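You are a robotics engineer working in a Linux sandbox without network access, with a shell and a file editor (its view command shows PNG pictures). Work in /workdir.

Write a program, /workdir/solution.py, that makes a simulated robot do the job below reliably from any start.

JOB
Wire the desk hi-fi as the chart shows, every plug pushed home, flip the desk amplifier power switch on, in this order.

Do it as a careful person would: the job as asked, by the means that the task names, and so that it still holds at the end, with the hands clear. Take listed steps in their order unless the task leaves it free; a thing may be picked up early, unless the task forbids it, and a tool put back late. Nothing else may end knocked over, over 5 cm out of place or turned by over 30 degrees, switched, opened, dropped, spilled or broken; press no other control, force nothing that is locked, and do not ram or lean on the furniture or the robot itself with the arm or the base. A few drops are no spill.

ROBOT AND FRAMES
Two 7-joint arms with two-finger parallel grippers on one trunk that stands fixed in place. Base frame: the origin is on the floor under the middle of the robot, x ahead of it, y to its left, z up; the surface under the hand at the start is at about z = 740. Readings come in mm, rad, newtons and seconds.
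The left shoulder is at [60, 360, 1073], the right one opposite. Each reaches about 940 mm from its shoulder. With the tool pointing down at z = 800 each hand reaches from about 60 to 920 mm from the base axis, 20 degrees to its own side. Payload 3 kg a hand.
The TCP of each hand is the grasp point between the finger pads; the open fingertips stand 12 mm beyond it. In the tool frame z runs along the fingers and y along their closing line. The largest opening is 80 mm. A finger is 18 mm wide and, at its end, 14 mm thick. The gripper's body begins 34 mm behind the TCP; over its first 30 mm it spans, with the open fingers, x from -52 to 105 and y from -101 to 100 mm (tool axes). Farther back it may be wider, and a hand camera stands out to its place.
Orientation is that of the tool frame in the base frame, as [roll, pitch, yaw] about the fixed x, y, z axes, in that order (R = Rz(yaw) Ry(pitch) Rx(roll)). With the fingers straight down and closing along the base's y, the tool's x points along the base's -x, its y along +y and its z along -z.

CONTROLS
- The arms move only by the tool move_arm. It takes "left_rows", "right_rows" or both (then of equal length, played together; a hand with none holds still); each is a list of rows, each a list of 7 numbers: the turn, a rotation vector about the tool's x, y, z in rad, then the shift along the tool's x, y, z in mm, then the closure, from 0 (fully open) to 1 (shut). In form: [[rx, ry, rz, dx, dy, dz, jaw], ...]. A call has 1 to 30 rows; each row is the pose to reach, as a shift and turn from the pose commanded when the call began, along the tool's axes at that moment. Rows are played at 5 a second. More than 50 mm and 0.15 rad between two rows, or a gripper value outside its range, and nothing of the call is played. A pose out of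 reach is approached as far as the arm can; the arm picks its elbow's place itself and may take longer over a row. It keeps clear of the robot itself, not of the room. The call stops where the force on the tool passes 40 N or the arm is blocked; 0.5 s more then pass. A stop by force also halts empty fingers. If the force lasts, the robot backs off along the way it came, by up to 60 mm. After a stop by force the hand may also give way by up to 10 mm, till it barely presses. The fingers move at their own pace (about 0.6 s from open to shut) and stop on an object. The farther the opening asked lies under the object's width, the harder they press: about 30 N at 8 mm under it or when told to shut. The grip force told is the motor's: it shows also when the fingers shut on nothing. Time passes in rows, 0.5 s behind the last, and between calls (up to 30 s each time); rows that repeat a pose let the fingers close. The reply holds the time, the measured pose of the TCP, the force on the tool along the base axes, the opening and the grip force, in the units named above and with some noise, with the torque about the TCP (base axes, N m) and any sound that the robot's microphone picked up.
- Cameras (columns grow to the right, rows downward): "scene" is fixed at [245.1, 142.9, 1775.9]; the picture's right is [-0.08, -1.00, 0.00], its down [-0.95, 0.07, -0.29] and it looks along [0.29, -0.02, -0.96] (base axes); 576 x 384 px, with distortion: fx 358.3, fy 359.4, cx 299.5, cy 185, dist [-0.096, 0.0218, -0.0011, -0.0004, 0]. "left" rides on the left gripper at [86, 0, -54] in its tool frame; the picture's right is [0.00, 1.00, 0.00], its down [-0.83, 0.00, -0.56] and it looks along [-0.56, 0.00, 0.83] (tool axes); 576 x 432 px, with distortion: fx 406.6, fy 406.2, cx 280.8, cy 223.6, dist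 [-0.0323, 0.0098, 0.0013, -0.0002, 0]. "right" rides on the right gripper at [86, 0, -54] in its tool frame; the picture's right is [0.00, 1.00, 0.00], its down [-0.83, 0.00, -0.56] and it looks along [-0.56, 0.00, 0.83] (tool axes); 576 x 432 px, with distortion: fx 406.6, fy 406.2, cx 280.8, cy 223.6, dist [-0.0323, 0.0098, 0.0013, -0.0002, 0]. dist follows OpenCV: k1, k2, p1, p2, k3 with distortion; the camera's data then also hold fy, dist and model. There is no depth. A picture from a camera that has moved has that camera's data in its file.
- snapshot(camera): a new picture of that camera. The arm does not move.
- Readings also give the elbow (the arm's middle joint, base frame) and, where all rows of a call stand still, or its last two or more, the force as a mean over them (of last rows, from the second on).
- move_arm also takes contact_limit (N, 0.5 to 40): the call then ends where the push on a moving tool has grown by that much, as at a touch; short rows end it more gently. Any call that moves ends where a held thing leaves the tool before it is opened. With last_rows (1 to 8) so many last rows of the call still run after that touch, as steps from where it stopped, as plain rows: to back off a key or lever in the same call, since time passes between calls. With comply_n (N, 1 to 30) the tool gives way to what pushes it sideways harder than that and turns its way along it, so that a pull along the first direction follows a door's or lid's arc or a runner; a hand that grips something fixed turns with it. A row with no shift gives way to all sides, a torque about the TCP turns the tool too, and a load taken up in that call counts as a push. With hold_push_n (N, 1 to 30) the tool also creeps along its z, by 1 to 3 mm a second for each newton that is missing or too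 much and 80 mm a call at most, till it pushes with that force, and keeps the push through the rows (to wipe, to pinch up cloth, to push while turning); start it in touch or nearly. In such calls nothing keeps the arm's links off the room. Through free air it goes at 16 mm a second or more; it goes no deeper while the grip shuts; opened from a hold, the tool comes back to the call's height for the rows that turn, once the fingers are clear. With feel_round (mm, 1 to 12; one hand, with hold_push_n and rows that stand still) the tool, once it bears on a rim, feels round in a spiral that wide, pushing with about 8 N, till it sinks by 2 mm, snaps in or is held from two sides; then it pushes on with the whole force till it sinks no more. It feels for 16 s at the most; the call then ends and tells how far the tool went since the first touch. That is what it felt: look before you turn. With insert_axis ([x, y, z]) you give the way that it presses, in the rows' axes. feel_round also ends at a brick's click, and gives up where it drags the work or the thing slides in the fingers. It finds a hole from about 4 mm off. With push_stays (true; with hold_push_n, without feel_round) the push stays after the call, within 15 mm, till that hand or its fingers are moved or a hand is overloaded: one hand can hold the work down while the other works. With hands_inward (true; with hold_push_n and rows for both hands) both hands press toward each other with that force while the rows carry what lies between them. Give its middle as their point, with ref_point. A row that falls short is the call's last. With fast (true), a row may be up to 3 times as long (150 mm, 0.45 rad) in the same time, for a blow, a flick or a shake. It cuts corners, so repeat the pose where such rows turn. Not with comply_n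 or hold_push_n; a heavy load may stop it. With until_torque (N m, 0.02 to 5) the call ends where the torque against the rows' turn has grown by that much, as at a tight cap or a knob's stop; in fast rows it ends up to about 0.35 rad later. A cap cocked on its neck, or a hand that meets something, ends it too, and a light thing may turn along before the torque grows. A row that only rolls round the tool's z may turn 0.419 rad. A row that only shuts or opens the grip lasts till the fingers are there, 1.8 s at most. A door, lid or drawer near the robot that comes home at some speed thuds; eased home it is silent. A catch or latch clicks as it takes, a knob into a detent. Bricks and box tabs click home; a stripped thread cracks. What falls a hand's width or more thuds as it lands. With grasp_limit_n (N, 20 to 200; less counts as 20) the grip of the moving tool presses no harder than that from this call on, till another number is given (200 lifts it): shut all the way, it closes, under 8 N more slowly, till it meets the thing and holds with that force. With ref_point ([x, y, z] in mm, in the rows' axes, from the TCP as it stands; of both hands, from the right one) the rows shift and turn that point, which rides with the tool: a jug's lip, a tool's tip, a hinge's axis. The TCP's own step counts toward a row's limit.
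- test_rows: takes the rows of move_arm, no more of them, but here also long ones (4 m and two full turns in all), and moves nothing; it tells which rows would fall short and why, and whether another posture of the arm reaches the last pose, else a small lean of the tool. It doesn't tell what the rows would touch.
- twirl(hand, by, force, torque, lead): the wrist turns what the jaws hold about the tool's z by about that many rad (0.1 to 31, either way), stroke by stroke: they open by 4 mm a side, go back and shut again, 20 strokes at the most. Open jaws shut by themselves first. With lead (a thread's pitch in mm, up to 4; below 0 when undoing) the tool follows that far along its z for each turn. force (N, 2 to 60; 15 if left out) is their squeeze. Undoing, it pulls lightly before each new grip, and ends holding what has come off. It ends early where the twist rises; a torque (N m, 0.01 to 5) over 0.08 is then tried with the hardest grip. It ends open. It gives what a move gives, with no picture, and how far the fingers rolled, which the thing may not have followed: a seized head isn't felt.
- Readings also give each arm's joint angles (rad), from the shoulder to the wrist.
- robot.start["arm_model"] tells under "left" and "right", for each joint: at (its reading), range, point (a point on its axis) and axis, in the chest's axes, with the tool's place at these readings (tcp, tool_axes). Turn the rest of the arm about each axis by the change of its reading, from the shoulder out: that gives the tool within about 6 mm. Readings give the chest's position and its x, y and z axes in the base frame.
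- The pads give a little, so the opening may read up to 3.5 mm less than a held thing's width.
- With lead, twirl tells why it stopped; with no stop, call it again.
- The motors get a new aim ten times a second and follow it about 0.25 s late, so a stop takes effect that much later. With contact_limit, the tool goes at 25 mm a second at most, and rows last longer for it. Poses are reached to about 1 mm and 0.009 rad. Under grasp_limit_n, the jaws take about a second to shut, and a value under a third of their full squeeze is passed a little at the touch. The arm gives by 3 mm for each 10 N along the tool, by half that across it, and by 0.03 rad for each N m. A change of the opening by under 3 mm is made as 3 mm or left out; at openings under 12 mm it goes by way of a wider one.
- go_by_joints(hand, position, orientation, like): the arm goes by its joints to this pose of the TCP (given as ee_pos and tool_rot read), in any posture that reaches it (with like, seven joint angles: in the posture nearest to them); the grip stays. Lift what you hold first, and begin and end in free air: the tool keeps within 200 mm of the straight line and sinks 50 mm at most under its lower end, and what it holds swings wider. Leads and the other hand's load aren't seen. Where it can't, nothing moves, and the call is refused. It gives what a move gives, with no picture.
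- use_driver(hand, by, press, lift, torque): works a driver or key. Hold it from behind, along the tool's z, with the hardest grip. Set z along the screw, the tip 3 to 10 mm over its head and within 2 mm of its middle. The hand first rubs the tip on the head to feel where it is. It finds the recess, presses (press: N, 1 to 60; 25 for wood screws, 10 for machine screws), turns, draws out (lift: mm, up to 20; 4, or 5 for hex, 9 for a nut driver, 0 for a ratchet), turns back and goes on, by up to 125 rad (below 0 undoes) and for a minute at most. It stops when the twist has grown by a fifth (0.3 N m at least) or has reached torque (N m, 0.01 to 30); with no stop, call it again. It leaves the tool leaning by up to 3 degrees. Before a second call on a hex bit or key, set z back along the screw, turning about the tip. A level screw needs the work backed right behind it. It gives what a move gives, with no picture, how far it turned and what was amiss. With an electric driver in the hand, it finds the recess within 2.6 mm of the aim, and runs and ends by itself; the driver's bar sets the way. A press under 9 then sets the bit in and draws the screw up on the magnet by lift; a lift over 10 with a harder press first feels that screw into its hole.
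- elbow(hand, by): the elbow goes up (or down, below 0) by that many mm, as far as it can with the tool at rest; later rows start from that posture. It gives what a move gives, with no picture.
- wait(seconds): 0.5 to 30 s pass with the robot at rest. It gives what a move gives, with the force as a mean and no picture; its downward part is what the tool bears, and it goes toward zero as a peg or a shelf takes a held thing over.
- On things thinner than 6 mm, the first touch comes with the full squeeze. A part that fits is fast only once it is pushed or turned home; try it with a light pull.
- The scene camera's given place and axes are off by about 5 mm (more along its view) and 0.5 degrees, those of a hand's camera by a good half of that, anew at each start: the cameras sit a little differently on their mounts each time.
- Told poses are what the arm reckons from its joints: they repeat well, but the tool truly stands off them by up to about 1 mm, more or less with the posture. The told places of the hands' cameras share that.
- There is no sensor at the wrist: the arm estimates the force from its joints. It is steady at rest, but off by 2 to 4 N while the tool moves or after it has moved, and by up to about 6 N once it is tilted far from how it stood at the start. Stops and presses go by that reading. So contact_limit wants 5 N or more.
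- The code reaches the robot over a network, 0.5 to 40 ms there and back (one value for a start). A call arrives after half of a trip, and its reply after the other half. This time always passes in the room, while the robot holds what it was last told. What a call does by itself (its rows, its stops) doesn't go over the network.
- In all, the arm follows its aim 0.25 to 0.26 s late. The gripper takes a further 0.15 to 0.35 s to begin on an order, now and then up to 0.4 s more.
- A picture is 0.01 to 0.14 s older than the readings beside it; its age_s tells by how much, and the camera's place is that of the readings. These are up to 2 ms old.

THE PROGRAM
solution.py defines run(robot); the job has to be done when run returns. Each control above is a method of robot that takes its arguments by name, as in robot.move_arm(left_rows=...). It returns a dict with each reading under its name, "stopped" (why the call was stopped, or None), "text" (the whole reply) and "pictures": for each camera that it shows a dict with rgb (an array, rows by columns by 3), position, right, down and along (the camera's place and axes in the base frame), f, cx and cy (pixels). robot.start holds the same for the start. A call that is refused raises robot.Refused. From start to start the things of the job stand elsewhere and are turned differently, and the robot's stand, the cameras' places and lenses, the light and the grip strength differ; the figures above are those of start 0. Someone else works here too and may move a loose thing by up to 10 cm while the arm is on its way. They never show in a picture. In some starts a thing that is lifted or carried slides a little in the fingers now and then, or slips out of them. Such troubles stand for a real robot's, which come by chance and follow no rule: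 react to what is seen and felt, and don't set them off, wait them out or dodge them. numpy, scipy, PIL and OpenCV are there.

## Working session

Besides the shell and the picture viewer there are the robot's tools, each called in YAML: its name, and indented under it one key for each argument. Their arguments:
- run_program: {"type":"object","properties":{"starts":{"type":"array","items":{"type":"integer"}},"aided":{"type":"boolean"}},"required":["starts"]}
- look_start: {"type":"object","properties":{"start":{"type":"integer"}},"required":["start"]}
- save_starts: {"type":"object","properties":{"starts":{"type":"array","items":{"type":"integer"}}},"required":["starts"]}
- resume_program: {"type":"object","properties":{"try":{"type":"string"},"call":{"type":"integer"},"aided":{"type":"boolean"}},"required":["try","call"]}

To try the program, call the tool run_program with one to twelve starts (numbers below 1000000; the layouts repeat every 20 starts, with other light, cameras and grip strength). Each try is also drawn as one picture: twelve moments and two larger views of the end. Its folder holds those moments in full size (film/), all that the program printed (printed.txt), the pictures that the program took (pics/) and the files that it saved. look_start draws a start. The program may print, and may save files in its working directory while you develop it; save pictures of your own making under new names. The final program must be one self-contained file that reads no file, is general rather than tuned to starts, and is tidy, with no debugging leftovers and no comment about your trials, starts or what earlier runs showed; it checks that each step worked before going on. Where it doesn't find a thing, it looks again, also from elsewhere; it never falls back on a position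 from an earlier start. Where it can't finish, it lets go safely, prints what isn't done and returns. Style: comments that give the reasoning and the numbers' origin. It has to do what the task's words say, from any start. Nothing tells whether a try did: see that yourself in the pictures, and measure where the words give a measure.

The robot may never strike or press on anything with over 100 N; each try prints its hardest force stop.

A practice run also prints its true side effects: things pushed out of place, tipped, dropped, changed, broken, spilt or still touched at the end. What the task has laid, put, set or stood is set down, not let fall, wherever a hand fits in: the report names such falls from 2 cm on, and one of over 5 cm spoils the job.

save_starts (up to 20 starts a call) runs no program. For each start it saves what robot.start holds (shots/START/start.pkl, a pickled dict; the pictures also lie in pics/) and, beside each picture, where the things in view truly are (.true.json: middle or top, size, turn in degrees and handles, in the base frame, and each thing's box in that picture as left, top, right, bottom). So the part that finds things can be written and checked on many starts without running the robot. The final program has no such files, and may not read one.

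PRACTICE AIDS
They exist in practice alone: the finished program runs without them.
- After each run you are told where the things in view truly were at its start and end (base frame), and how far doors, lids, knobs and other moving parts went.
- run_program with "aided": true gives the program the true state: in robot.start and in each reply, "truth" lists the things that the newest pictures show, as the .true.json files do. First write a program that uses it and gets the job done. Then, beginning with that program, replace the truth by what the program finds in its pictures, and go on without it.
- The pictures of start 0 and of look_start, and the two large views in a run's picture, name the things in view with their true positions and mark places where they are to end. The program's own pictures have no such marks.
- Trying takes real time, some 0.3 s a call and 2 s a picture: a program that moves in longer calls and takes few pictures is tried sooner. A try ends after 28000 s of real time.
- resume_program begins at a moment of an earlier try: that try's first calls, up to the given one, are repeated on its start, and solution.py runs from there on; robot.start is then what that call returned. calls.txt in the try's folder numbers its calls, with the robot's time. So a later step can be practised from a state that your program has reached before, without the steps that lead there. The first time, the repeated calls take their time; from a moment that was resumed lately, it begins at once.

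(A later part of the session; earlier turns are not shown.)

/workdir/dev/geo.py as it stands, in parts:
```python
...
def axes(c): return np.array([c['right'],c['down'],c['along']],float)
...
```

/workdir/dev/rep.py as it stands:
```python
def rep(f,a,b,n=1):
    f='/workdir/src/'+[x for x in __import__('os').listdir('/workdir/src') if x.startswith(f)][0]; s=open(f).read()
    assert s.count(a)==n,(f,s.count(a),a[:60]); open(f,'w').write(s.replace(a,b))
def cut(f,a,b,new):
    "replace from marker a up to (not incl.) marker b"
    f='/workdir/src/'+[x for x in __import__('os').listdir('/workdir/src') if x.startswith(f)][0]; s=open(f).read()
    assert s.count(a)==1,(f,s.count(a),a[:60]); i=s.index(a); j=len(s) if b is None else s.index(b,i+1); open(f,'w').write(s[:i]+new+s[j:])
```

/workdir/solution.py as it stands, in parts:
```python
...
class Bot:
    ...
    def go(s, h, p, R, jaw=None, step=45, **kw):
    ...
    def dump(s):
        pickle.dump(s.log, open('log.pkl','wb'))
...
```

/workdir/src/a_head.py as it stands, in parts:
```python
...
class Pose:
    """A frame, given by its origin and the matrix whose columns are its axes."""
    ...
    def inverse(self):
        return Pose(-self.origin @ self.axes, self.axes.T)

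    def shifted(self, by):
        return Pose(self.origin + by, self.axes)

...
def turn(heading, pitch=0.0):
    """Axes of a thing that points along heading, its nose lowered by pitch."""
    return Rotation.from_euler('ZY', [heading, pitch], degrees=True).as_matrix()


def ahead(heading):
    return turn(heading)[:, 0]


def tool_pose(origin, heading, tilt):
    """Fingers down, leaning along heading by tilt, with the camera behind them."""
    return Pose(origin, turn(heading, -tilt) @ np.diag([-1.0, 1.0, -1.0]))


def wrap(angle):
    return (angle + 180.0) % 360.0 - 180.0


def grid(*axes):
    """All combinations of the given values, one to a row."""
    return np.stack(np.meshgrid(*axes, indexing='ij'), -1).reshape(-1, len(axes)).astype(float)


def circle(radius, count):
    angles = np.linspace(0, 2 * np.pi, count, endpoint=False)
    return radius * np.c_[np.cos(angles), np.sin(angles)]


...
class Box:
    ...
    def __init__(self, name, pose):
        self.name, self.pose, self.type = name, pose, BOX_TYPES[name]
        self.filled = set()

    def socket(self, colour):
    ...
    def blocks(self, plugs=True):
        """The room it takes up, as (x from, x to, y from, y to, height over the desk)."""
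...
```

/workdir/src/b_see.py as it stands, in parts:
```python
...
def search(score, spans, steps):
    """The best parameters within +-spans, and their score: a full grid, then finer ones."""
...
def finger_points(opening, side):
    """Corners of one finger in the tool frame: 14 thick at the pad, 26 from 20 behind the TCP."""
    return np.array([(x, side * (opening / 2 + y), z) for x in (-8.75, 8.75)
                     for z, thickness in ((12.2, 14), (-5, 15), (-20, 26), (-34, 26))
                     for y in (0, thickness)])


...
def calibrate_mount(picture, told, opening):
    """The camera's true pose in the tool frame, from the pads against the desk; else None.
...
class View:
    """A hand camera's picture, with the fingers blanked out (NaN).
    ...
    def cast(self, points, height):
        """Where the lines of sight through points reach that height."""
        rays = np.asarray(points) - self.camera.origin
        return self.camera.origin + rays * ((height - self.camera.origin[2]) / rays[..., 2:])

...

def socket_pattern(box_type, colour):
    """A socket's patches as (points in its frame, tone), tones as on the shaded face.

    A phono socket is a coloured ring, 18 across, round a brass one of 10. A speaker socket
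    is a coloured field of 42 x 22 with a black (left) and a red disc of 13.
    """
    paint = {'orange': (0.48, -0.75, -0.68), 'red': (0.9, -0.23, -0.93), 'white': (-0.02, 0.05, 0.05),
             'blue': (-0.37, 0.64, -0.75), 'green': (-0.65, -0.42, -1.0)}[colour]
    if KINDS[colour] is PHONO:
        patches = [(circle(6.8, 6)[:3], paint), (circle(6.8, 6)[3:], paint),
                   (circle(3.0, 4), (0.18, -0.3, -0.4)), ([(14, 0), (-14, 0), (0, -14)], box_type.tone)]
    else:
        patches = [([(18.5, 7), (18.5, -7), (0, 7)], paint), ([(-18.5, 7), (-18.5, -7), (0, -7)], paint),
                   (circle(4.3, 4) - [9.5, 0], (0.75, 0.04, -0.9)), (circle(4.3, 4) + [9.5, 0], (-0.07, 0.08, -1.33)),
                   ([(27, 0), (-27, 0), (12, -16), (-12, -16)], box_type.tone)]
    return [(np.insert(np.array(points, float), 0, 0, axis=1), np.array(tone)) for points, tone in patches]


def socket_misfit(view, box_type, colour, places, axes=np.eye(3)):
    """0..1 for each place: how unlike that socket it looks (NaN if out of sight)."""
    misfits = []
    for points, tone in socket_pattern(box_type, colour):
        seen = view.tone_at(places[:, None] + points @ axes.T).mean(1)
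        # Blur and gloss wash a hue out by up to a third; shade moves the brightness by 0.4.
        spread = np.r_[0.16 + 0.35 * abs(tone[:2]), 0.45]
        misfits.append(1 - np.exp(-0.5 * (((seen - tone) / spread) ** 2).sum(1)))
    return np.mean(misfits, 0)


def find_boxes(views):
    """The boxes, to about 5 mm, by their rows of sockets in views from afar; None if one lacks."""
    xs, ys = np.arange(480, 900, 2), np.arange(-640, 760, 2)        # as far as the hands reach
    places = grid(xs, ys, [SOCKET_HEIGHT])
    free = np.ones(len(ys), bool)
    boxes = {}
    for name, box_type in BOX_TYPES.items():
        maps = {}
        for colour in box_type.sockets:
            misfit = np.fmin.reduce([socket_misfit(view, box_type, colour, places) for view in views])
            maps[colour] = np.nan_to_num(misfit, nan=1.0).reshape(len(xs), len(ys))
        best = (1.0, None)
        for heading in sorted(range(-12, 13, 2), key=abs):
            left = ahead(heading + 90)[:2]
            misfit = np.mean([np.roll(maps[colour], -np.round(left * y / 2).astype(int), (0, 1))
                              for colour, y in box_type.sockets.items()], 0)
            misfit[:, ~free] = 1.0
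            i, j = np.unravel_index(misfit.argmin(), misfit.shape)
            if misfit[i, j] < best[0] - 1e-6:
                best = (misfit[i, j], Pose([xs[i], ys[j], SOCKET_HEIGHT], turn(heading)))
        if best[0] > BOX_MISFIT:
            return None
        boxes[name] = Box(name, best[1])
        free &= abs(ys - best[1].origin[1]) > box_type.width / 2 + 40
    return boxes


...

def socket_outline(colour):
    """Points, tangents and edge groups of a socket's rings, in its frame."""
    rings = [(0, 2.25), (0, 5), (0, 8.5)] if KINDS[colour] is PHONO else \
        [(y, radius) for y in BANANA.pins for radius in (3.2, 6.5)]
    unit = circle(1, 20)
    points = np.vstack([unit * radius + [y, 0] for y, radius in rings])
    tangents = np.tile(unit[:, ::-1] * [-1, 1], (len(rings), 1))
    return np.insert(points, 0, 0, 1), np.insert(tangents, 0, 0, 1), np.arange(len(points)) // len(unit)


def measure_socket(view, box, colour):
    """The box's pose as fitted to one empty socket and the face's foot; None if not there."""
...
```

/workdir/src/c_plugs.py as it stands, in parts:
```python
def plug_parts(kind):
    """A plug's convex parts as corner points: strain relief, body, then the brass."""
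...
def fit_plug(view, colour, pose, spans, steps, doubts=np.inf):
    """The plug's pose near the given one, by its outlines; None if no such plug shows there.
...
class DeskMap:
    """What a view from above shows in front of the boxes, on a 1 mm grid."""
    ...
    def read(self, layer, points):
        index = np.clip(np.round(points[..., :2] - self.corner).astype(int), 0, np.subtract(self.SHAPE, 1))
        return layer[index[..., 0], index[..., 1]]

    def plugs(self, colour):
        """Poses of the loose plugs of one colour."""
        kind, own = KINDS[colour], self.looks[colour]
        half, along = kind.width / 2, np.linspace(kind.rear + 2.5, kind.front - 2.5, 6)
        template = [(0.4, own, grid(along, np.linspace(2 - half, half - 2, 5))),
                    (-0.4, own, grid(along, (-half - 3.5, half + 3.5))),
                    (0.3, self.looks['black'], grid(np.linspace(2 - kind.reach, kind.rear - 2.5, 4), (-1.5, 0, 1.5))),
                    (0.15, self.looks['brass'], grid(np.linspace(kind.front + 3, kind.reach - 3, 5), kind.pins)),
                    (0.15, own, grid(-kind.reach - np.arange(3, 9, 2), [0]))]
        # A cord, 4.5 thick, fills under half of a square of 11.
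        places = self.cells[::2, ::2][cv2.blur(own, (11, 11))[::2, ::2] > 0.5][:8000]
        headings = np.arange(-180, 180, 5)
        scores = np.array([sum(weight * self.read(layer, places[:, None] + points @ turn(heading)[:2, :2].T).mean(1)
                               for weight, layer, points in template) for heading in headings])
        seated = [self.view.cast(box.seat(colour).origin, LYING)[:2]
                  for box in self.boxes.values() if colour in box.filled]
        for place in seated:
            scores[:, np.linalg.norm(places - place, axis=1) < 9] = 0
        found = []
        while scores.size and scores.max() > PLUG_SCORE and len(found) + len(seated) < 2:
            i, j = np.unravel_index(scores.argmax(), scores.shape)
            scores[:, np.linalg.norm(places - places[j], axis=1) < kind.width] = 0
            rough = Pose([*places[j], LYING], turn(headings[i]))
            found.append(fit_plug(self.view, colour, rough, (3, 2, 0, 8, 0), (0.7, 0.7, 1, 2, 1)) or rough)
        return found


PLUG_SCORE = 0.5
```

View /workdir/view/a.png

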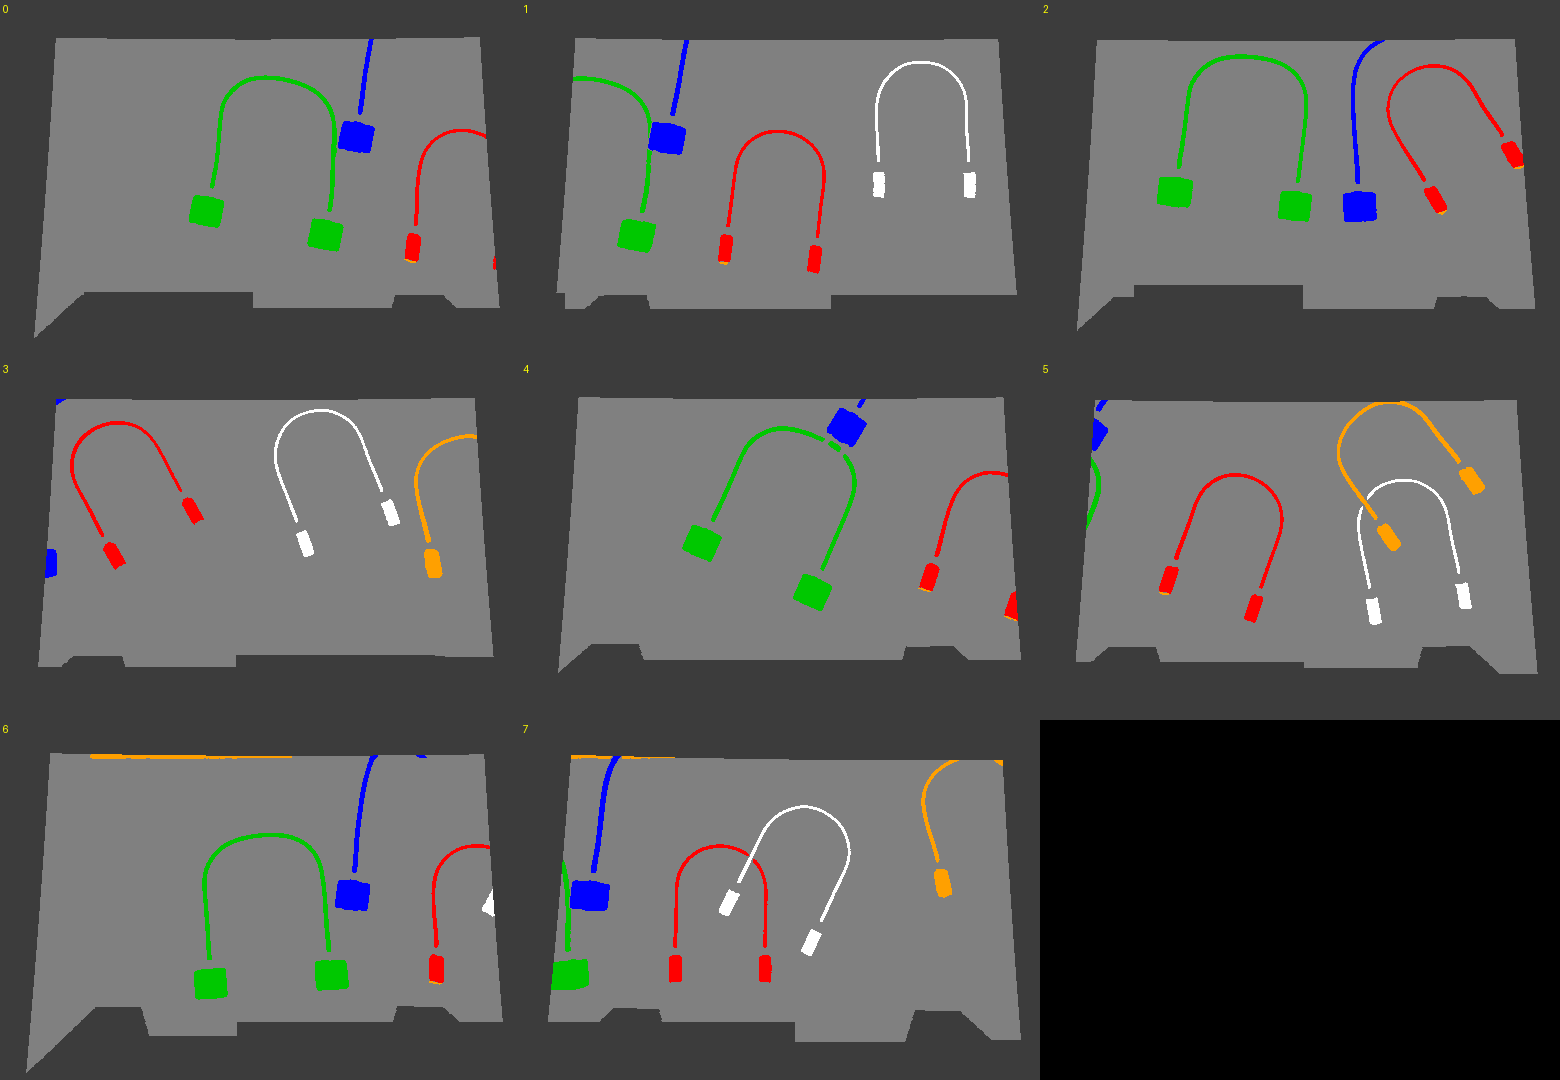

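```bash
cd /workdir; python3 - <<'E'
exec(open('/workdir/dev/rep.py').read())
rep('a',"        self.filled = set()\n","        self.filled = {}        # colour -> pose of the plug that is home there\n")
cut('b','def find_boxes(views):','def socket_outline','''def find_box(views, name, colours, others):
    """A box's pose to about 5 mm, by these sockets of it in views from afar; else None."""
    box_type = BOX_TYPES[name]
    xs, ys = np.arange(480, 900, 2), np.arange(-640, 760, 2)        # as far as the hands reach
    places = grid(xs, ys, [SOCKET_HEIGHT])
    taken = np.zeros(len(ys), bool)
    for other in others:
        taken |= abs(ys - other.pose.origin[1]) < other.type.width / 2 + 40
    maps = {}
    for colour in colours:
        misfit = np.fmin.reduce([socket_misfit(view, box_type, colour, places) for view in views])
        maps[colour] = np.nan_to_num(misfit, nan=1.0).reshape(len(xs), len(ys))
    least, pose = SOCKET_MISFIT, None
    for heading in range(-12, 13, 2) if len(colours) > 1 else [0]:
        cells = {colour: ahead(heading + 90)[:2] * box_type.sockets[colour] / 2 for colour in colours}
        misfit = np.mean([np.roll(maps[colour], -cells[colour].round().astype(int), (0, 1)) for colour in colours], 0)
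        misfit[:, taken] = 1.0
        i, j = np.unravel_index(misfit.argmin(), misfit.shape)
        if misfit[i, j] < least:
            least, pose = misfit[i, j], Pose([xs[i], ys[j], SOCKET_HEIGHT], turn(heading))
    return pose


''')
rep('b','BOX_MISFIT','SOCKET_MISFIT')
rep('b','def socket_pattern(','SOCKET_MISFIT = 0.55       # a true socket stays under this; bare faces and loose plugs are above\n\n\ndef socket_pattern(')
rep('b',"0.16 + 0.35 * abs(tone[:2]), 0.45]","0.16 + 0.35 * abs(tone[:2]), 0.5]"); rep('b',"brightness by 0.4.","brightness by 0.5.")
rep('c',"""        seated = [self.view.cast(box.seat(colour).origin, LYING)[:2]""","""        seated = [self.view.cast(box.filled[colour].origin, LYING)[:2]""")
rep('c',"PLUG_SCORE = 0.5\n\n\n","")
rep('c',"""        while scores.size and scores.max() > PLUG_SCORE and""","""        # A plug in full sight scores about 0.9, one with a cord across it 0.7.
        while scores.size and scores.max() > 0.5 and""")
E
cat > src/d_plan.py <<'E'
# ---------------------------------------------------------------------------------------
# Planning
# ---------------------------------------------------------------------------------------

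HOVER = DESK + 60.0         # TCP height at which fingers and a held plug pass over all cords
LOW_TIPS = 0.8              # fingertips this far over the desk hold a plug well below its axis
HIGH_TIPS = 5.3             # ... and this far over it they pass over a lying cord (4.5 to 5 thick)

# The hand without its fingers, in the tool frame.
HAND_HULL = np.vstack([
    *[grid((-x, x), np.linspace(-100, 100, 21), [z]) for x, z in ((16.4, -34), (23, -60), (31, -90))],  # body
    grid([-52], (-16, 0, 16), (-45.5, -65, -85)),                                   # case on its front
    *[grid([x], (-22, 0, 22), [z]) for x, z in ((78, -63), (98, -49), (112, -69))],     # camera
    *[np.insert(circle(50, 16), 2, z, 1) for z in (-107, -140, -180)]])             # wrist

# firm: the plug will sit straight and deep enough in the fingers to be pushed home.
Grasp = namedtuple('Grasp', 'cost tool opening firm')


def hand_points(opening, load=()):
    return np.vstack([HAND_HULL, finger_points(opening, 1), finger_points(opening, -1), *load])


def clearance(boxes, points):
    """Least distance of points (... x n x 3) from the boxes and the plugs in them."""
    least = np.full(points.shape[:-2], np.inf)
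    for box in boxes.values():
        x, y, _ = np.moveaxis(box.pose.inverse()(points), -1, 0)
        for x0, x1, y0, y1, height in box.blocks():
            outside = np.maximum.reduce([x0 - x, x - x1, y0 - y, y - y1, points[..., 2] - DESK - height])
            least = np.minimum(least, outside.min(-1))
    return least


def between(a, b, shares):
    """Poses along the straight way from a to b."""
    turning = Rotation.from_matrix(a.axes.T @ b.axes).as_rotvec()
    return [Pose(a.origin + share * (b.origin - a.origin), a.axes @ Rotation.from_rotvec(share * turning).as_matrix())
            for share in shares]


def distances(a, b):
    """Shift in mm and turn in rad between two poses."""
    return np.linalg.norm(b.origin - a.origin), Rotation.from_matrix(a.axes.T @ b.axes).magnitude()


def route(boxes, start, goal, points):
    """Poses that take the points (tool frame) to the goal: straight, else round by the front."""
    def room(poses):
        return clearance(boxes, np.array([pose(points) for pose in poses])).min()

    def detour(back_first, back_last, rise):
        height = max(start.origin[2], goal.origin[2]) + rise
        first, last = start.shifted([-back_first, 0, 0]), goal.shifted([-back_last, 0, 0])
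        return [first, first.shifted(UP * (height - first.origin[2])),
                last.shifted(UP * (height - last.origin[2])), last, goal]

    def ways():
        yield [goal]
        backs = (0, 25, 60, 120)
        for choice in sorted(itertools.product(backs, backs, (0, 40, 150)), key=sum):
            yield detour(*choice)

    wanted = min(10.0, room([start]), room([goal])) - 0.5       # 10 covers the arm's lag in bends
    best, best_room = None, -np.inf
    for way in ways():
        legs = [(a, b, distances(a, b)) for a, b in zip([start] + way, way)]
        way_room = min(room(between(a, b, np.linspace(0, 1, 2 + int(shift / 8 + turning / 0.08))))
                       for a, b, (shift, turning) in legs)
        if way_room > best_room:
            best, best_room = [b for _, b, (shift, turning) in legs if shift > 0.01 or turning > 1e-4], way_room
        if best_room >= wanted:
            break
    return best


def gripping_pose(plug, along, tilt, skew=0.0, tips=LOW_TIPS):
    """The tool about a lying plug, its lowest fingertip corner `tips` over the desk."""
    x, y, _ = plug([along, 0, 0])
    drop = 12.3 * np.cos(np.radians(tilt)) + 8.75 * abs(np.sin(np.radians(tilt)))
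    return tool_pose([x, y, DESK + tips + drop], plug.heading + skew, tilt)


def plug_footprint(kind):
    """Points 1 apart that fill a plug as seen from above."""
    points = grid(np.arange(-kind.reach, kind.reach + 0.1), np.arange(-kind.width / 2, kind.width / 2 + 0.1), [0])
    x, y, _ = points.T
    on_pin = np.any([abs(y - pin) <= 2 for pin in kind.pins], 0)
    return points[np.where(x < kind.rear, abs(y) <= 4, (x <= kind.seat) | on_pin)]


class Clutter:
    """How much room the other things on the desk leave round one plug."""

    def __init__(self, desk, colour, plug):
        self.desk = desk
        own = np.zeros(desk.SHAPE, np.uint8)
        index = np.clip(np.round(plug(plug_footprint(KINDS[colour]))[:, :2] - desk.corner).astype(int),
                        0, np.subtract(desk.SHAPE, 1))
        own[index[:, 0], index[:, 1]] = 1
        wide = cv2.dilate(own, np.ones((9, 9))) > 0     # a plug 14 high, seen aslant, looks larger
        brass = cv2.morphologyEx((desk.looks['brass'] > 0.6).astype(np.uint8), cv2.MORPH_OPEN, np.ones((2, 2))) > 0
        others = np.any([lead for name, lead in desk.leads.items() if name != colour], 0)
        # Blurred edges of a plug take on other colours, but only in slivers.
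        others &= ~wide | (cv2.morphologyEx(others.astype(np.uint8), cv2.MORPH_OPEN, np.ones((3, 3))) > 0)
        things = others | ((desk.leads[colour] | brass) & ~wide)
        bodies = cv2.morphologyEx(things.astype(np.uint8), cv2.MORPH_OPEN, np.ones((9, 9))) > 0
        self.covered = others & (cv2.erode(own, np.ones((3, 3))) > 0)
        self.to_things = self.distance(things)
        self.to_tall_things = self.distance(bodies | (brass & ~wide) | self.covered)
        self.to_other_leads = self.distance(others | desk.unseen)

    @staticmethod
    def distance(mask):
        return cv2.distanceTransform((~mask).astype(np.uint8), cv2.DIST_L2, 5)

    def room(self, layer, tool, opening):
        """Free distance round the fingertips and the strip that they sweep in closing."""
        half = opening / 2 + 14.5
        tips = grid(np.linspace(-8.75, 8.75, 7), np.linspace(-half, half, int(half / 1.5)), [12.2])
        return float(self.desk.read(layer, tool(tips)).min())


def plan_grasps(desk, colour, plug, seat):
    """Ways to take a lying plug, best first."""
    kind, clutter = KINDS[colour], Clutter(desk, colour, plug)
    footprint = plug(plug_footprint(kind))
    # Tilted fingers touch some 4 ahead of the TCP, so -8 centres them on a plug's body.
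    alongs = (-5.5, -2.5, -9.0, -12.0) if kind is PHONO else (-9.0, -12.0, -15.0, -18.0, -20.0)
    grasps = []
    for along, skew, (tilt, tips) in itertools.product(
            alongs, (0, -10, 10, -20, 20, -32, 32, -45, 45),
            ((kind.tilt, LOW_TIPS), (5.0, HIGH_TIPS), (kind.tilt, HIGH_TIPS))):
        tool = gripping_pose(plug, along, tilt, skew, tips)
        # Centre the jaws on the part of the plug that lies between the pads.
        local = Pose(tool([0, 0, 8]), turn(tool.heading)).inverse()(footprint)
        across = local[abs(local[:, 0]) < 13, 1]
        tool = tool.shifted(tool.axes[:, 1] * (across.max() + across.min()) / 2)
        seated = seat @ Pose(plug.origin, turn(plug.heading)).inverse() @ gripping_pose(plug, along, tilt)
        firm = (tips == LOW_TIPS and abs(skew) <= (20 if kind is PHONO else 10)
                and clearance(desk.boxes, seated(hand_points(kind.width))) > 2.5)
        for gap, gap_cost in ((8.0, 0), (5.0, 3), (3.0, 8)):
            opening = np.ptp(across) + 2 * gap
            room = clutter.room(clutter.to_things if tips == LOW_TIPS else clutter.to_tall_things, tool, opening)
            if room < 2:
                continue
            room = min(room, clearance(desk.boxes, tool(hand_points(opening))) - 1)
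            if room < 2:
                continue
            cost = (gap_cost + 0.4 * abs(skew) + 0.7 * abs(along - alongs[0]) + 25 * np.exp(-room / 4)
                    + (0 if firm else 50) + (0 if tips == LOW_TIPS else 10 + tilt / 2))
            grasps.append(Grasp(cost, tool, opening, firm))
    return sorted(grasps, key=lambda grasp: grasp.cost)


def free_spot(desk, colour, plug, seat):
    """Where to lay a plug so that it can be taken firmly: before its socket, clear of other leads."""
    kind, clutter = KINDS[colour], Clutter(desk, colour, plug)
    # Within 130 of the face even the shortest cord is slack with its other end plugged in.
    spots = [Pose([*seat([-x, y, 0])[:2], LYING], seat.axes)
             for x, y in grid(np.arange(55, 120, 8), np.arange(-96, 97, 8))]

    def cost(spot):
        room = min(clutter.room(clutter.to_other_leads, gripping_pose(spot, kind.grip, kind.tilt), kind.width + 10),
                   desk.read(clutter.to_other_leads, spot(plug_footprint(kind))).min())
        return 200 * np.exp(-room / 8) + abs(seat.inverse()(spot.origin)[1]) + 0.3 * distances(spot, plug)[0]

    return min(spots, key=cost)


E
cat > src/e_arm.py <<'E'
# ---------------------------------------------------------------------------------------
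# Moving
# ---------------------------------------------------------------------------------------

class Setback(Exception):
    """A step did not work; the hand is got clear, and the job goes on with a new look."""


class Arm:
    """One arm with its gripper and camera."""

    def __init__(self, robot, side):
        self.robot, self.side, self.reading = robot, side, robot.start
        self.sign = 1 if side == 'left' else -1
        self.asked = self.opening
        self.told_mount = self.pose.inverse() @ self.camera_pose(robot.start['pictures'][side])
        self.mount = self.told_mount
        self.load = ()          # points of the held plug in the tool frame

    @property
    def pose(self):
        return Pose(self.reading[self.side + '_ee_pos'],
                    Rotation.from_euler('xyz', self.reading[self.side + '_tool_rot']).as_matrix())

    @property
    def opening(self):
        return float(self.reading[self.side + '_opening'])

    @property
    def force(self):
        return np.array(self.reading[self.side + '_ft_force'], float)

    @staticmethod
    def camera_pose(picture):
        return Pose(picture['position'], np.array([picture['right'], picture['down'], picture['along']], float).T)

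    def rows(self, start, poses):
        steps = [start.inverse() @ pose for pose in poses]
        closure = float(np.clip(1 - self.asked / 80, 0, 1))
        return [[*Rotation.from_matrix(step.axes).as_rotvec().tolist(), *step.origin.tolist(), closure]
                for step in steps]

    def play(self, rows, **options):
        self.reading = self.robot.move_arm(**{self.side + '_rows': rows}, **options)
        return self.reading['stopped']

    def move(self, *poses, step=45.0, touch=None):
        """Go through the poses, easing into each, at `step` mm a row at most.

        With touch (N) the move ends at a contact and tells so; other stops are setbacks.
        """
        start = last = self.pose
        path = []
        for pose in poses:
            shift, turning = distances(last, pose)
            shares = np.linspace(0, 1, 2 + int(1.5 * max(shift / step, turning / 0.14)))[1:]
            path += between(last, pose, shares if touch else shares * shares * (3 - 2 * shares))
            last = pose
        path += [last] * (not touch)       # a picture may be 0.14 s old, so end at rest
        while path:
            part, path = path[:30], path[30:]
            stopped = self.play(self.rows(start, part), **({'contact_limit': touch} if touch else {}))
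            if stopped and touch and 'force' in stopped:
                return True
            if stopped:
                raise Setback(stopped)
            start = part[-1]
        shift, turning = distances(self.pose, last)
        if shift > 12 or turning > 0.1:
            raise Setback(f'the {self.side} hand fell short of its aim')
        return False

    def travel(self, boxes, goal, opening=None):
        """Go to a pose by a way that keeps the hand and its load off the boxes."""
        self.asked = self.asked if opening is None else opening
        points = np.vstack([hand_points(self.opening, self.load), hand_points(max(self.asked, self.opening))])
        self.move(*route(boxes, self.pose, goal, points), step=25.0 if len(self.load) else 45.0)

    def reaches(self, *poses):
        text = self.robot.test_rows(**{self.side + '_rows': self.rows(self.pose, poses)})['text']
        return text.startswith('every row is in reach')

    def grip(self, opening):
        """Work the jaws alone; the rows outlast their delay (0.75 s) and their travel."""
        self.asked = opening
        if self.play(self.rows(self.pose, [self.pose] * 4)):
            raise Setback(self.reading['stopped'])

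    def lower(self, goal):
        """Go down to a pose, the last 18 mm by feel; tells how far above it the hand ended.

        Jaws that move while they bear on a cord wedge it under a fingertip, so after any
        touch the hand rises till it bears on nothing.
        """
        if self.pose.origin[2] > goal.origin[2] + 19:
            self.move(goal.shifted(18 * UP), step=20.0)
        free = self.force[2]
        touched = self.move(goal, step=5.0, touch=6.0)
        for _ in range(5):
            push = self.force[2] - free
            if not touched and push < 3.5:
                break
            self.move(self.pose.shifted(UP * (0.8 + 0.3 * max(push, 0))))      # the arm gives 0.3 mm per N
            touched = False
        return self.pose.origin[2] - goal.origin[2]

    def picture(self):
        return self.robot.snapshot(camera=self.side)['pictures'][self.side]

    def view(self):
        picture = self.picture()
        return View(picture, self.camera_pose(picture) @ self.told_mount.inverse(), self.mount, self.opening)


E
cat > src/f_job.py <<'E'
# ---------------------------------------------------------------------------------------
# The job
# ---------------------------------------------------------------------------------------

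class Job:
    def __init__(self, robot):
        self.robot = robot
        self.arms = {side: Arm(robot, side) for side in ('left', 'right')}
        self.arm = self.arms['right']
        self.boxes = {}
        self.failed_grasps = []
        self.switched_on = False

    # -- hands ---------------------------------------------------------------------------

    def park(self, arm):
        """High up before its own shoulder, out of the other hand's way."""
        rest = tool_pose([400, 390 * arm.sign, 1080], 0, 0)
        if distances(arm.pose, rest)[0] > 20:
            arm.travel(self.boxes, rest, 80)

    def use(self, arm):
        self.arm = arm
        self.park(self.other_arm)
        return arm

    @property
    def other_arm(self):
        return self.arms['left' if self.arm.side == 'right' else 'right']

    def arm_for(self, place):
        """Both hands reach to 50 past the middle; more of the sockets lie on the left."""
        return self.arms['left' if place[1] > 20 else 'right']

    def get_clear(self):
        """After a setback: set down what is held, and rise off the desk."""
        arm = self.arm
        if arm.asked == 0 and arm.opening > 2 and len(arm.load):
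            back = max(0.0, arm.pose.origin[0] - self.face_x(arm.pose.origin) + 90)
            x, y, _ = arm.pose.origin
            self.set_down(gripping_pose(Pose([x - back, y, LYING], turn(arm.pose.heading)), 0, PHONO.tilt))
        arm.load = ()
        if arm.pose.origin[2] < HOVER + 20:
            arm.travel(self.boxes, arm.pose.shifted([-15, 0, HOVER + 25 - arm.pose.origin[2]]))

    # -- looking -------------------------------------------------------------------------

    def face_x(self, place):
        """x of the foremost box face within the hand's half width of a place."""
        gaps = {box: abs(box.pose.origin[1] - place[1]) - box.type.width / 2 for box in self.boxes.values()}
        return min(box.pose.origin[0] for box, gap in gaps.items() if gap <= max(100, min(gaps.values())))

    def survey(self, names):
        """Find boxes from high up, where each camera sees 700 mm of the row; else from other places."""
        missing = list(names)
        for x, left_y, right_y in ((410, 300, -200), (470, 450, -330), (350, 200, -90)):
            views = []
            for side, y in (('right', right_y), ('left', left_y)):
                self.arms[side].travel(self.boxes, tool_pose([x, y, 1080], 0, 5), 80)
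                views.append(self.arms[side].view())
            for name in list(missing):
                box = self.boxes.get(name) or Box(name, None)
                empty = [colour for colour in box.type.sockets if colour not in box.filled]
                pose = find_box(views, name, empty, [other for other in self.boxes.values() if other is not box])
                if pose:
                    box.pose, self.boxes[name] = pose, box
                    missing.remove(name)
            if not missing:
                return
        raise Setback('not found: ' + ', '.join(missing))

    def calibrate(self, arm):
        """Look at the pads against the desk; elsewhere if leads behind them spoil their outline."""
        for y in (300, 360, 420, 240):
            y *= arm.sign
            arm.travel(self.boxes, tool_pose([self.face_x([0, y]) - 150, y, 900], 0, -30), 80)
            mount = calibrate_mount(arm.picture(), arm.told_mount, arm.opening)
            if mount:
                arm.mount = mount
                return
        print(f'The {arm.side} camera is used as told: its pads did not show clearly.')

    def look_down(self, place):
        """A map from 320 above a place; the hand stays 40 over the speakers and short of the chart."""
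        x = np.clip(place[0] + 35, 380, self.face_x(place) - 60)
        self.arm.travel(self.boxes, tool_pose([x, place[1], DESK + 230], 0, -28), 80)
        return DeskMap(self.arm.view(), self.boxes)

    def look_at_socket(self, socket, aside=0.0):
        """From so near that what is left of the camera's error counts for little."""
        self.arm.travel(self.boxes, tool_pose(socket([-55, aside, 52]), socket.heading, 22), 80)
        return self.arm.view()

    def find_plug(self, colour, box):
        """The loose plug that goes to this socket, and the map it was seen in; else None."""
        socket = box.socket(colour).origin
        other_end = next(self.boxes[name] for name in CHART[colour] if name != box.name)
        other_y = other_end.socket(colour).origin[1]
        towards = np.sign(other_y - socket[1])
        middle = socket + [-125, towards * 40, 0]
        for offset in ((0, 0), (-110, 0), (0, -130), (0, 130), (-110, -150), (-110, 150), (0, -300), (0, 300)):
            place = middle + [*offset, 0]
            if not self.arm.reaches(tool_pose([place[0], place[1], DESK + 230], 0, -28)):
                self.use(self.other_arm)
            for _ in range(3):
                desk = self.look_down(place)
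                plugs = desk.plugs(colour)
                if not plugs:
                    break
                plug = min(plugs, key=lambda plug: towards * plug.origin[1])    # so the cord does not cross itself
                # Off the picture's middle, heights show as shifts and the plug's surroundings are cut off.
                if abs(plug.origin[1] - desk.view.camera.origin[1]) < 80 and plug.origin[0] > desk.view.camera.origin[0] - 70:
                    return plug, desk
                place = plug.origin
        return None

    def locate_socket(self, colour, box):
        """Measure the socket anew, with the hand that will fill it."""
        for aside in (0, 25, -25, None):
            if aside is None:
                arm = self.arm
                self.survey([box.name])
                self.use(arm)
            pose = measure_socket(self.look_at_socket(box.socket(colour), aside or 0), box, colour)
            if pose:
                box.pose = pose
                return
        raise Setback(f'the {colour} socket of the {box.name} does not show')

    def sticks_out(self, colour, seat):
        """How far a plug stands out from its seat; None if there is none in that socket."""
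        for aside in (0, 25):
            view = self.look_at_socket(seat @ Pose([KINDS[colour].seat, 0, 0]), aside)
            plug = fit_plug(view, colour, seat @ Pose([-3, 0, 0]), (8, 1.5, 0, 3, 0), (0.5, 0.5, 1, 3, 1))
            if plug:
                return -seat.inverse()(plug.origin)[0]
        return None

    # -- handling plugs ------------------------------------------------------------------

    def choose_grasp(self, desk, colour, plug, box, firm_only):
        """The best grasp that a hand reaches and that has not failed before; else None."""
        def penalty(grasp):
            return sum(15 for tool in self.failed_grasps
                       if distances(tool, grasp.tool)[0] < 5 and distances(tool, grasp.tool)[1] < 0.1)

        grasps = [grasp for grasp in plan_grasps(desk, colour, plug, box.seat(colour)) if grasp.firm or not firm_only]
        grasps.sort(key=lambda grasp: grasp.cost + penalty(grasp))
        distinct = list({(round(grasp.tool.heading), grasp.firm): grasp for grasp in reversed(grasps)}.values())
        distinct.sort(key=lambda grasp: grasp.cost + penalty(grasp))
        at_socket = tool_pose(box.socket(colour)([-20, 0, 8]), box.pose.heading, KINDS[colour].tilt)
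        for firm in (True, False):
            for arm in (self.arm, self.other_arm):
                for grasp in distinct:
                    if grasp.firm or not firm:
                        self.use(arm)
                        if arm.reaches(grasp.tool.shifted(45 * UP), grasp.tool, *[at_socket] * firm):
                            return grasp._replace(firm=firm)
            if firm_only:
                break
        return None

    def take(self, colour, plug, grasp):
        """Grasp a lying plug and lift it; gives its pose in the tool frame."""
        arm, kind, tool = self.arm, KINDS[colour], grasp.tool
        arm.travel(self.boxes, tool.shifted(UP * (HOVER + 10 - tool.origin[2])), max(grasp.opening, 40))
        # The plug may have been moved meanwhile. From here its side shows better than from
        # above, but a raised plug looks further ahead than it is.
        seen = fit_plug(arm.view(), colour, plug, (8, 4, 0, 6, 0), (1, 0.7, 1, 3, 1), doubts=(2, 3, 1, 5, 1))
        if not seen:
            self.failed_grasps.append(tool)
            raise Setback(f'the {colour} plug is not where it was')
        x, y, _ = plug.inverse()(seen.origin)
        shift = plug.axes @ [np.clip(x, -2, 1), y, 0]
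        plug, tool = plug.shifted(shift), tool.shifted(shift)
        arm.grip(grasp.opening)
        self.failed_grasps.append(tool)
        short = arm.lower(tool)
        if tool([0, 0, 12.2])[2] + short > DESK + 12:
            raise Setback(f'the fingers met something above the {colour} plug')
        arm.grip(0)
        # The pads give, so a plug reads up to 3.5 under its width.
        if not kind.width - 4 < arm.opening < kind.width + 1:
            arm.grip(grasp.opening)
            raise Setback(f'the fingers did not close squarely on the {colour} plug')
        self.failed_grasps.pop()
        along = (plug.origin - arm.pose.origin) @ ahead(arm.pose.heading)
        x, y, _ = arm.pose.origin + along * ahead(arm.pose.heading)
        held = arm.pose.inverse() @ Pose([x, y, LYING], turn(arm.pose.heading))
        arm.load = [held(part) for part in plug_parts(kind)]
        self.lift()
        return held, short < 2

    def lift(self):
        """Up to the hover height, first backing out from under a box's edge or a plug in it."""
        arm = self.arm
        points = hand_points(arm.opening, arm.load)
        for back in (0, 15, 30, 50):
            out = arm.pose.shifted(-back * ahead(arm.pose.heading) + UP * min(back, 1))
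            rise = between(out, out.shifted(UP * (HOVER + 10 - out.origin[2])), np.linspace(0, 1, 8))
            if clearance(self.boxes, np.array([pose(points) for pose in rise])).min() > 4:
                break
        arm.move(*[out] * (back > 0), rise[-1], step=15.0)

    def set_down(self, tool):
        """Lay the held plug on the desk and let go of it."""
        arm = self.arm
        arm.travel(self.boxes, tool.shifted(30 * UP))
        arm.lower(tool.shifted(UP))
        arm.grip(arm.opening + 12)
        arm.load = ()
        arm.move(arm.pose.shifted(UP * (HOVER + 10 - arm.pose.origin[2])), step=20.0)

    def measure_hold(self, colour, box, held):
        """The plug's pose in the fingers, seen before its socket with the desk as background."""
        arm = self.arm
        socket = box.socket(colour)
        x = min(socket.origin[0], self.face_x(socket.origin) + 10) - 100
        arm.travel(self.boxes, tool_pose([x, socket.origin[1], HOVER + 12], socket.heading, -12))
        view = arm.view()
        # The pads fix side and heading; the plug can only have slid and pitched between them.
        plug = fit_plug(view, colour, view.tool @ held, (6, 0, 7, 0, 20), (1.5, 1, 0.7, 1, 2), doubts=(1.5, 1, 3, 1, 8))
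        if not plug:
            raise Setback(f'the {colour} plug does not sit well in the fingers')
        return view.tool.inverse() @ plug

    def push(self, seat, feel):
        """Push along the socket's axis; tells whether the plug was heard to snap in."""
        arm = self.arm
        inward = (arm.pose.axes.T @ seat.axes[:, 0]).tolist()
        # Plugs take up to 25 N. The spiral finds the hole from about 4 mm off.
        options = {'feel_round': feel} if feel else {}
        arm.play(arm.rows(arm.pose, [arm.pose] * 10), hold_push_n=29, insert_axis=inward, **options)
        return bool(re.search(r'heard:.*(snap|click)', arm.reading['text']))

    def insert(self, colour, box, held):
        """Feel the held plug into its socket, push it home and let go."""
        arm, kind, seat = self.arm, KINDS[colour], box.seat(colour)
        arm.load = [held(part) for part in plug_parts(kind)]
        home = seat @ held.inverse()
        inward, pin = seat.axes[:, 0], kind.reach - kind.seat
        if clearance(self.boxes, home(hand_points(arm.opening))) < 0 or home(HAND_HULL)[:, 2].min() < DESK + 15:
            raise Setback(f'the {colour} plug has slid too far in the fingers')
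        arm.travel(self.boxes, home.shifted(-(pin + 18) * inward))
        for rise in (0, 4, -4):        # the plug's height in the fingers is what is least sure
            arm.move(home.shifted(-(pin + 5) * inward + rise * UP), step=8.0)
            snapped = self.push(seat, feel=4)
            if arm.opening < kind.width - 4:
                raise Setback(f'the {colour} plug slipped out of the fingers')
            if snapped or (home.origin - arm.pose.origin) @ inward < pin / 2:
                break
            arm.move(arm.pose.shifted(-8 * inward), step=8.0)
        else:
            raise Setback(f'the {colour} plug did not find its socket')
        if not snapped:
            self.push(seat, feel=4)
        self.let_go(colour, box, seat)

    def let_go(self, colour, box, seat):
        arm = self.arm
        arm.grip(KINDS[colour].width + 11)
        arm.load = ()
        box.filled[colour] = seat
        arm.move(arm.pose.shifted(-4 * seat.axes[:, 0] + 30 * UP), step=15.0)

    def confirm(self, colour, box):
        """See that a plug is home, pushing it again if it stands out; else strike it off."""
        arm, kind, seat = self.arm, KINDS[colour], box.filled[colour]
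        for last in (False, False, True):
            out = self.sticks_out(colour, seat)
            if out is None:
                del box.filled[colour]
                raise Setback(f'the {colour} plug is not in the {box.name}')
            if out < 3.0:       # what the measure is good for
                return
            if last:
                raise Setback(f'the {colour} plug stands out of the {box.name}')
            tool = tool_pose(seat([kind.grip - out - 2, 0, 8.4]), seat.heading, kind.tilt)
            arm.travel(self.boxes, tool.shifted(30 * UP), kind.width + 12)
            arm.lower(tool)
            arm.grip(0)
            self.push(seat, feel=4)
            self.let_go(colour, box, seat)

    def connect(self, colour, box, firm_only):
        """One go at a socket. False if its plug cannot be got at; then nothing was touched."""
        self.use(self.arm_for(box.socket(colour).origin))
        found = self.find_plug(colour, box)
        if not found:
            return False
        plug, desk = found
        grasp = self.choose_grasp(desk, colour, plug, box, firm_only)
        if not grasp:
            return False
        if grasp.firm:
            self.locate_socket(colour, box)
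        held, deep = self.take(colour, plug, grasp)
        if not (grasp.firm and deep):
            self.set_down(free_spot(desk, colour, plug, box.seat(colour)) @ held.inverse())
            return True
        self.insert(colour, box, self.measure_hold(colour, box, held))
        self.confirm(colour, box)
        return True

    # -- the steps in their order --------------------------------------------------------

    def open_sockets(self):
        """The empty sockets in the chart's order, those of half-wired leads first."""
        sockets = [(colour, self.boxes[name]) for colour, names in CHART.items() for name in names]
        begun = {colour for colour, box in sockets if colour in box.filled}
        return sorted(((colour, box) for colour, box in sockets if colour not in box.filled),
                      key=lambda socket: socket[0] not in begun)

    def wire_next(self):
        """Fill the next socket whose plug lies free; if none does, move a plug to where it will."""
        sockets = self.open_sockets()
        colour = sockets[0][0]
        begun = sum(other == colour for other, _ in sockets) == 1
        near = [socket for socket in sockets if socket[0] != 'blue' or colour == 'blue']
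        for firm_only, choice in ((True, [] if begun else near), (False, sockets)):
            if any(self.connect(*socket, firm_only) for socket in choice):
                return
        raise Setback('no plug can be got at')

    def check_wiring(self):
        """Look at every plug once more: a later cord may have pulled at it."""
        for box in sorted(self.boxes.values(), key=lambda box: -box.pose.origin[1]):
            for colour in sorted(box.filled, key=lambda colour: -box.type.sockets[colour]):
                self.use(self.arm_for(box.socket(colour).origin))
                self.confirm(colour, box)

    def flip_switch(self):
        """Push the lever away with the back of a shut finger.

        The hand is turned a quarter, so that its width does not meet the right speaker.
        """
        amplifier = self.boxes['amplifier'].pose
        arm = self.use(self.arm_for(amplifier(SWITCH_PIVOT)))
        pivot, inward = amplifier(SWITCH_PIVOT), amplifier.axes[:, 0]
        self.look_at_socket(Pose(pivot - 20 * inward, amplifier.axes))
        # The fingertips pass 8 over the pivot; the finger's back is 14 ahead of the TCP.
        start = tool_pose(pivot - 30 * inward + 20.5 * UP, amplifier.heading - 90, 0)
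        arm.travel(self.boxes, start.shifted(-40 * inward + 15 * UP), 0)
        arm.move(start, step=15.0)
        for k in range(14):
            arm.move(start.shifted((6 + k) * inward))
            print(k, arm.pose.origin - pivot, arm.force, [l for l in arm.reading['text'].split('\n') if 'heard' in l])
        arm.move(start.shifted(-20 * inward + 15 * UP), step=15.0)
        self.look_at_socket(Pose(pivot - 20 * inward, amplifier.axes))
        self.switched_on = True

    def step(self):
        if len(self.boxes) < len(BOX_TYPES):
            self.survey([name for name in BOX_TYPES if name not in self.boxes])
            for arm in self.arms.values():
                self.calibrate(arm)
        elif self.open_sockets():
            self.wire_next()
        else:
            self.check_wiring()
            self.flip_switch()

    def attempt(self, action, *arguments):
        try:
            action(*arguments)
            return True
        except (Setback, self.robot.Refused) as trouble:
            print('Setback:', trouble)
            return False

    def run(self):
        setbacks = 0
        for _ in range(60):     # twelve steps would do; the rest is for moving plugs and new tries
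            if self.switched_on or setbacks >= 20:
                break
            if not self.attempt(self.step):
                setbacks += 1
                self.attempt(self.get_clear)
        for arm in self.arms.values():
            self.attempt(self.park, arm)
        if len(self.boxes) == len(BOX_TYPES):
            for colour, box in self.open_sockets():
                print(f'Not done: the {colour} plug is not in the {box.name}.')
        print('Wired and switched on.' if self.switched_on else 'Not done: the amplifier is not switched on.')


def run(robot):
    Job(robot).run()
E
cat > dev/wrap.py <<'E'


# ======== development wrapper ========
import pickle as _pk, time as _tm, traceback as _tb, functools as _ft
_LOG=[]; _OUT=open('trace.txt','w'); _STATE={}
def _say(*a): print(*a,file=_OUT,flush=True)
def _fmt(x):
    if isinstance(x,Pose): return f'P({x.origin[0]:.1f},{x.origin[1]:.1f},{x.origin[2]:.1f} h{x.heading:.0f} p{-np.degrees(np.arcsin(x.axes[2,0])):.0f})'
    if isinstance(x,Box): return x.name
    if isinstance(x,Grasp): return f'G(c{x.cost:.0f} {_fmt(x.tool)} o{x.opening:.0f} firm={x.firm})'
    if isinstance(x,(tuple,list)): return '['+' '.join(_fmt(y) for y in x[:4])+']'
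    if isinstance(x,(float,np.floating)): return f'{x:.1f}'
    if isinstance(x,np.ndarray): return str(x.round(1)) if x.size<5 else '.'
    if isinstance(x,(str,int,bool,np.bool_,type(None))): return str(x)
    return '.'
class _Robot:
    def __init__(s,r): s.r=r; s.start=r.start; s.Refused=r.Refused; s.n=0; s.truth={}
    def __getattr__(s,name):
        def call(**k):
            out=getattr(s.r,name)(**k); s.n+=1
            e={a:b for a,b in out.items() if a!='pictures'}; e['call']=name; e['n']=s.n; e['stack']=list(_STACK)
            e['pictures']={c:{a:(cv2.imencode('.png',b)[1] if a=='rgb' else b) for a,b in p.items()} for c,p in out.get('pictures',{}).items()}
            e['args']={a:b for a,b in k.items() if 'rows' not in a}
            _LOG.append(e)
            if name!='test_rows' and (out.get('stopped') or 'heard' in out['text']):
                extra=[l for l in out['text'].split('\n') if l.startswith(('heard','the '))]
                _say(f'   #{s.n} {_STACK[-1:]} {str(out.get("stopped"))[:150]} {extra}')
            elif name=='test_rows' and not out['text'].startswith('every'): _say(f'   #{s.n} reach: {out["text"][:110]}')
            return out
        return call
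_STACK=[]
def _trace(owner,name,quiet=False):
    f=getattr(owner,name)
    @_ft.wraps(f)
    def g(self,*a,**k):
        _STACK.append(name); n0=_STATE['r'].n
        try: out=f(self,*a,**k)
        except Setback as e: _say(f'#{n0}-{_STATE["r"].n} {name} {" ".join(_fmt(x) for x in a)} !! {e}'); raise
        finally: _STACK.pop()
        if not quiet: _say(f'#{n0}-{_STATE["r"].n} {name} {" ".join(_fmt(x) for x in a)} -> {_fmt(out)}')
        _LOG.append({'event':name,'n':_STATE['r'].n,'args':[_plain(x) for x in a],'out':_plain(out),'side':_STATE['job'].arm.side,
                     'boxes':{n:(_plain(b.pose),{c:_plain(p) for c,p in b.filled.items()}) for n,b in _STATE['job'].boxes.items()},
                     'mounts':{n:(_plain(x.told_mount),_plain(x.mount)) for n,x in _STATE['job'].arms.items()}})
        return out
    setattr(owner,name,g)
def _plain(x):
    if isinstance(x,Pose): return ('pose',x.origin,x.axes)
    if isinstance(x,Box): return x.name
    if isinstance(x,(tuple,list)): return [_plain(y) for y in x]
    return x if isinstance(x,(float,int,str,bool,np.ndarray,np.generic)) else None
for _n in TRACED:
    if hasattr(Job,_n): _trace(Job,_n,_n in QUIET)
def run(robot):
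    r=_STATE['r']=_Robot(robot); t0=_tm.time()
    _LOG.append({'call':'start','n':0,'stack':[],**{a:b for a,b in robot.start.items() if a!='pictures'},'pictures':{}})
    try:
        job=_STATE['job']=Job(r)
        MAIN(job)
    except Exception: print(_tb.format_exc()[-1500:]); _say(_tb.format_exc())
    finally:
        _pk.dump(_LOG,open('log.pkl','wb'))
        print('calls',r.n,'robot time',max(e.get('time',0) for e in _LOG),'real',round(_tm.time()-t0))
E
cat > dev/build.py <<'E'
import sys,glob
src=''.join(open(f).read() for f in sorted(glob.glob('/workdir/src/[a-z]_*.py')))
if len(sys.argv)>1 and sys.argv[1]=='final': out=src
else:
    main=open(sys.argv[1]).read() if len(sys.argv)>1 else 'def MAIN(job): job.run()\n'
    out=src+"\n\nQUIET=('look_down','look_at_socket','locate_socket','calibrate','survey','lift','let_go','confirm','connect','insert','check_wiring')\nTRACED=QUIET+('find_plug','choose_grasp','take','set_down','measure_hold','push','sticks_out','flip_switch','switch_is_on','get_clear','drag')\n"+main+open('/workdir/dev/wrap.py').read()
compile(out,'solution.py','exec'); open('/workdir/solution.py','w').write(out); print(len(src.split('\n')),'lines')
E
python3 dev/build.py
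```

```text
1227 lines
```

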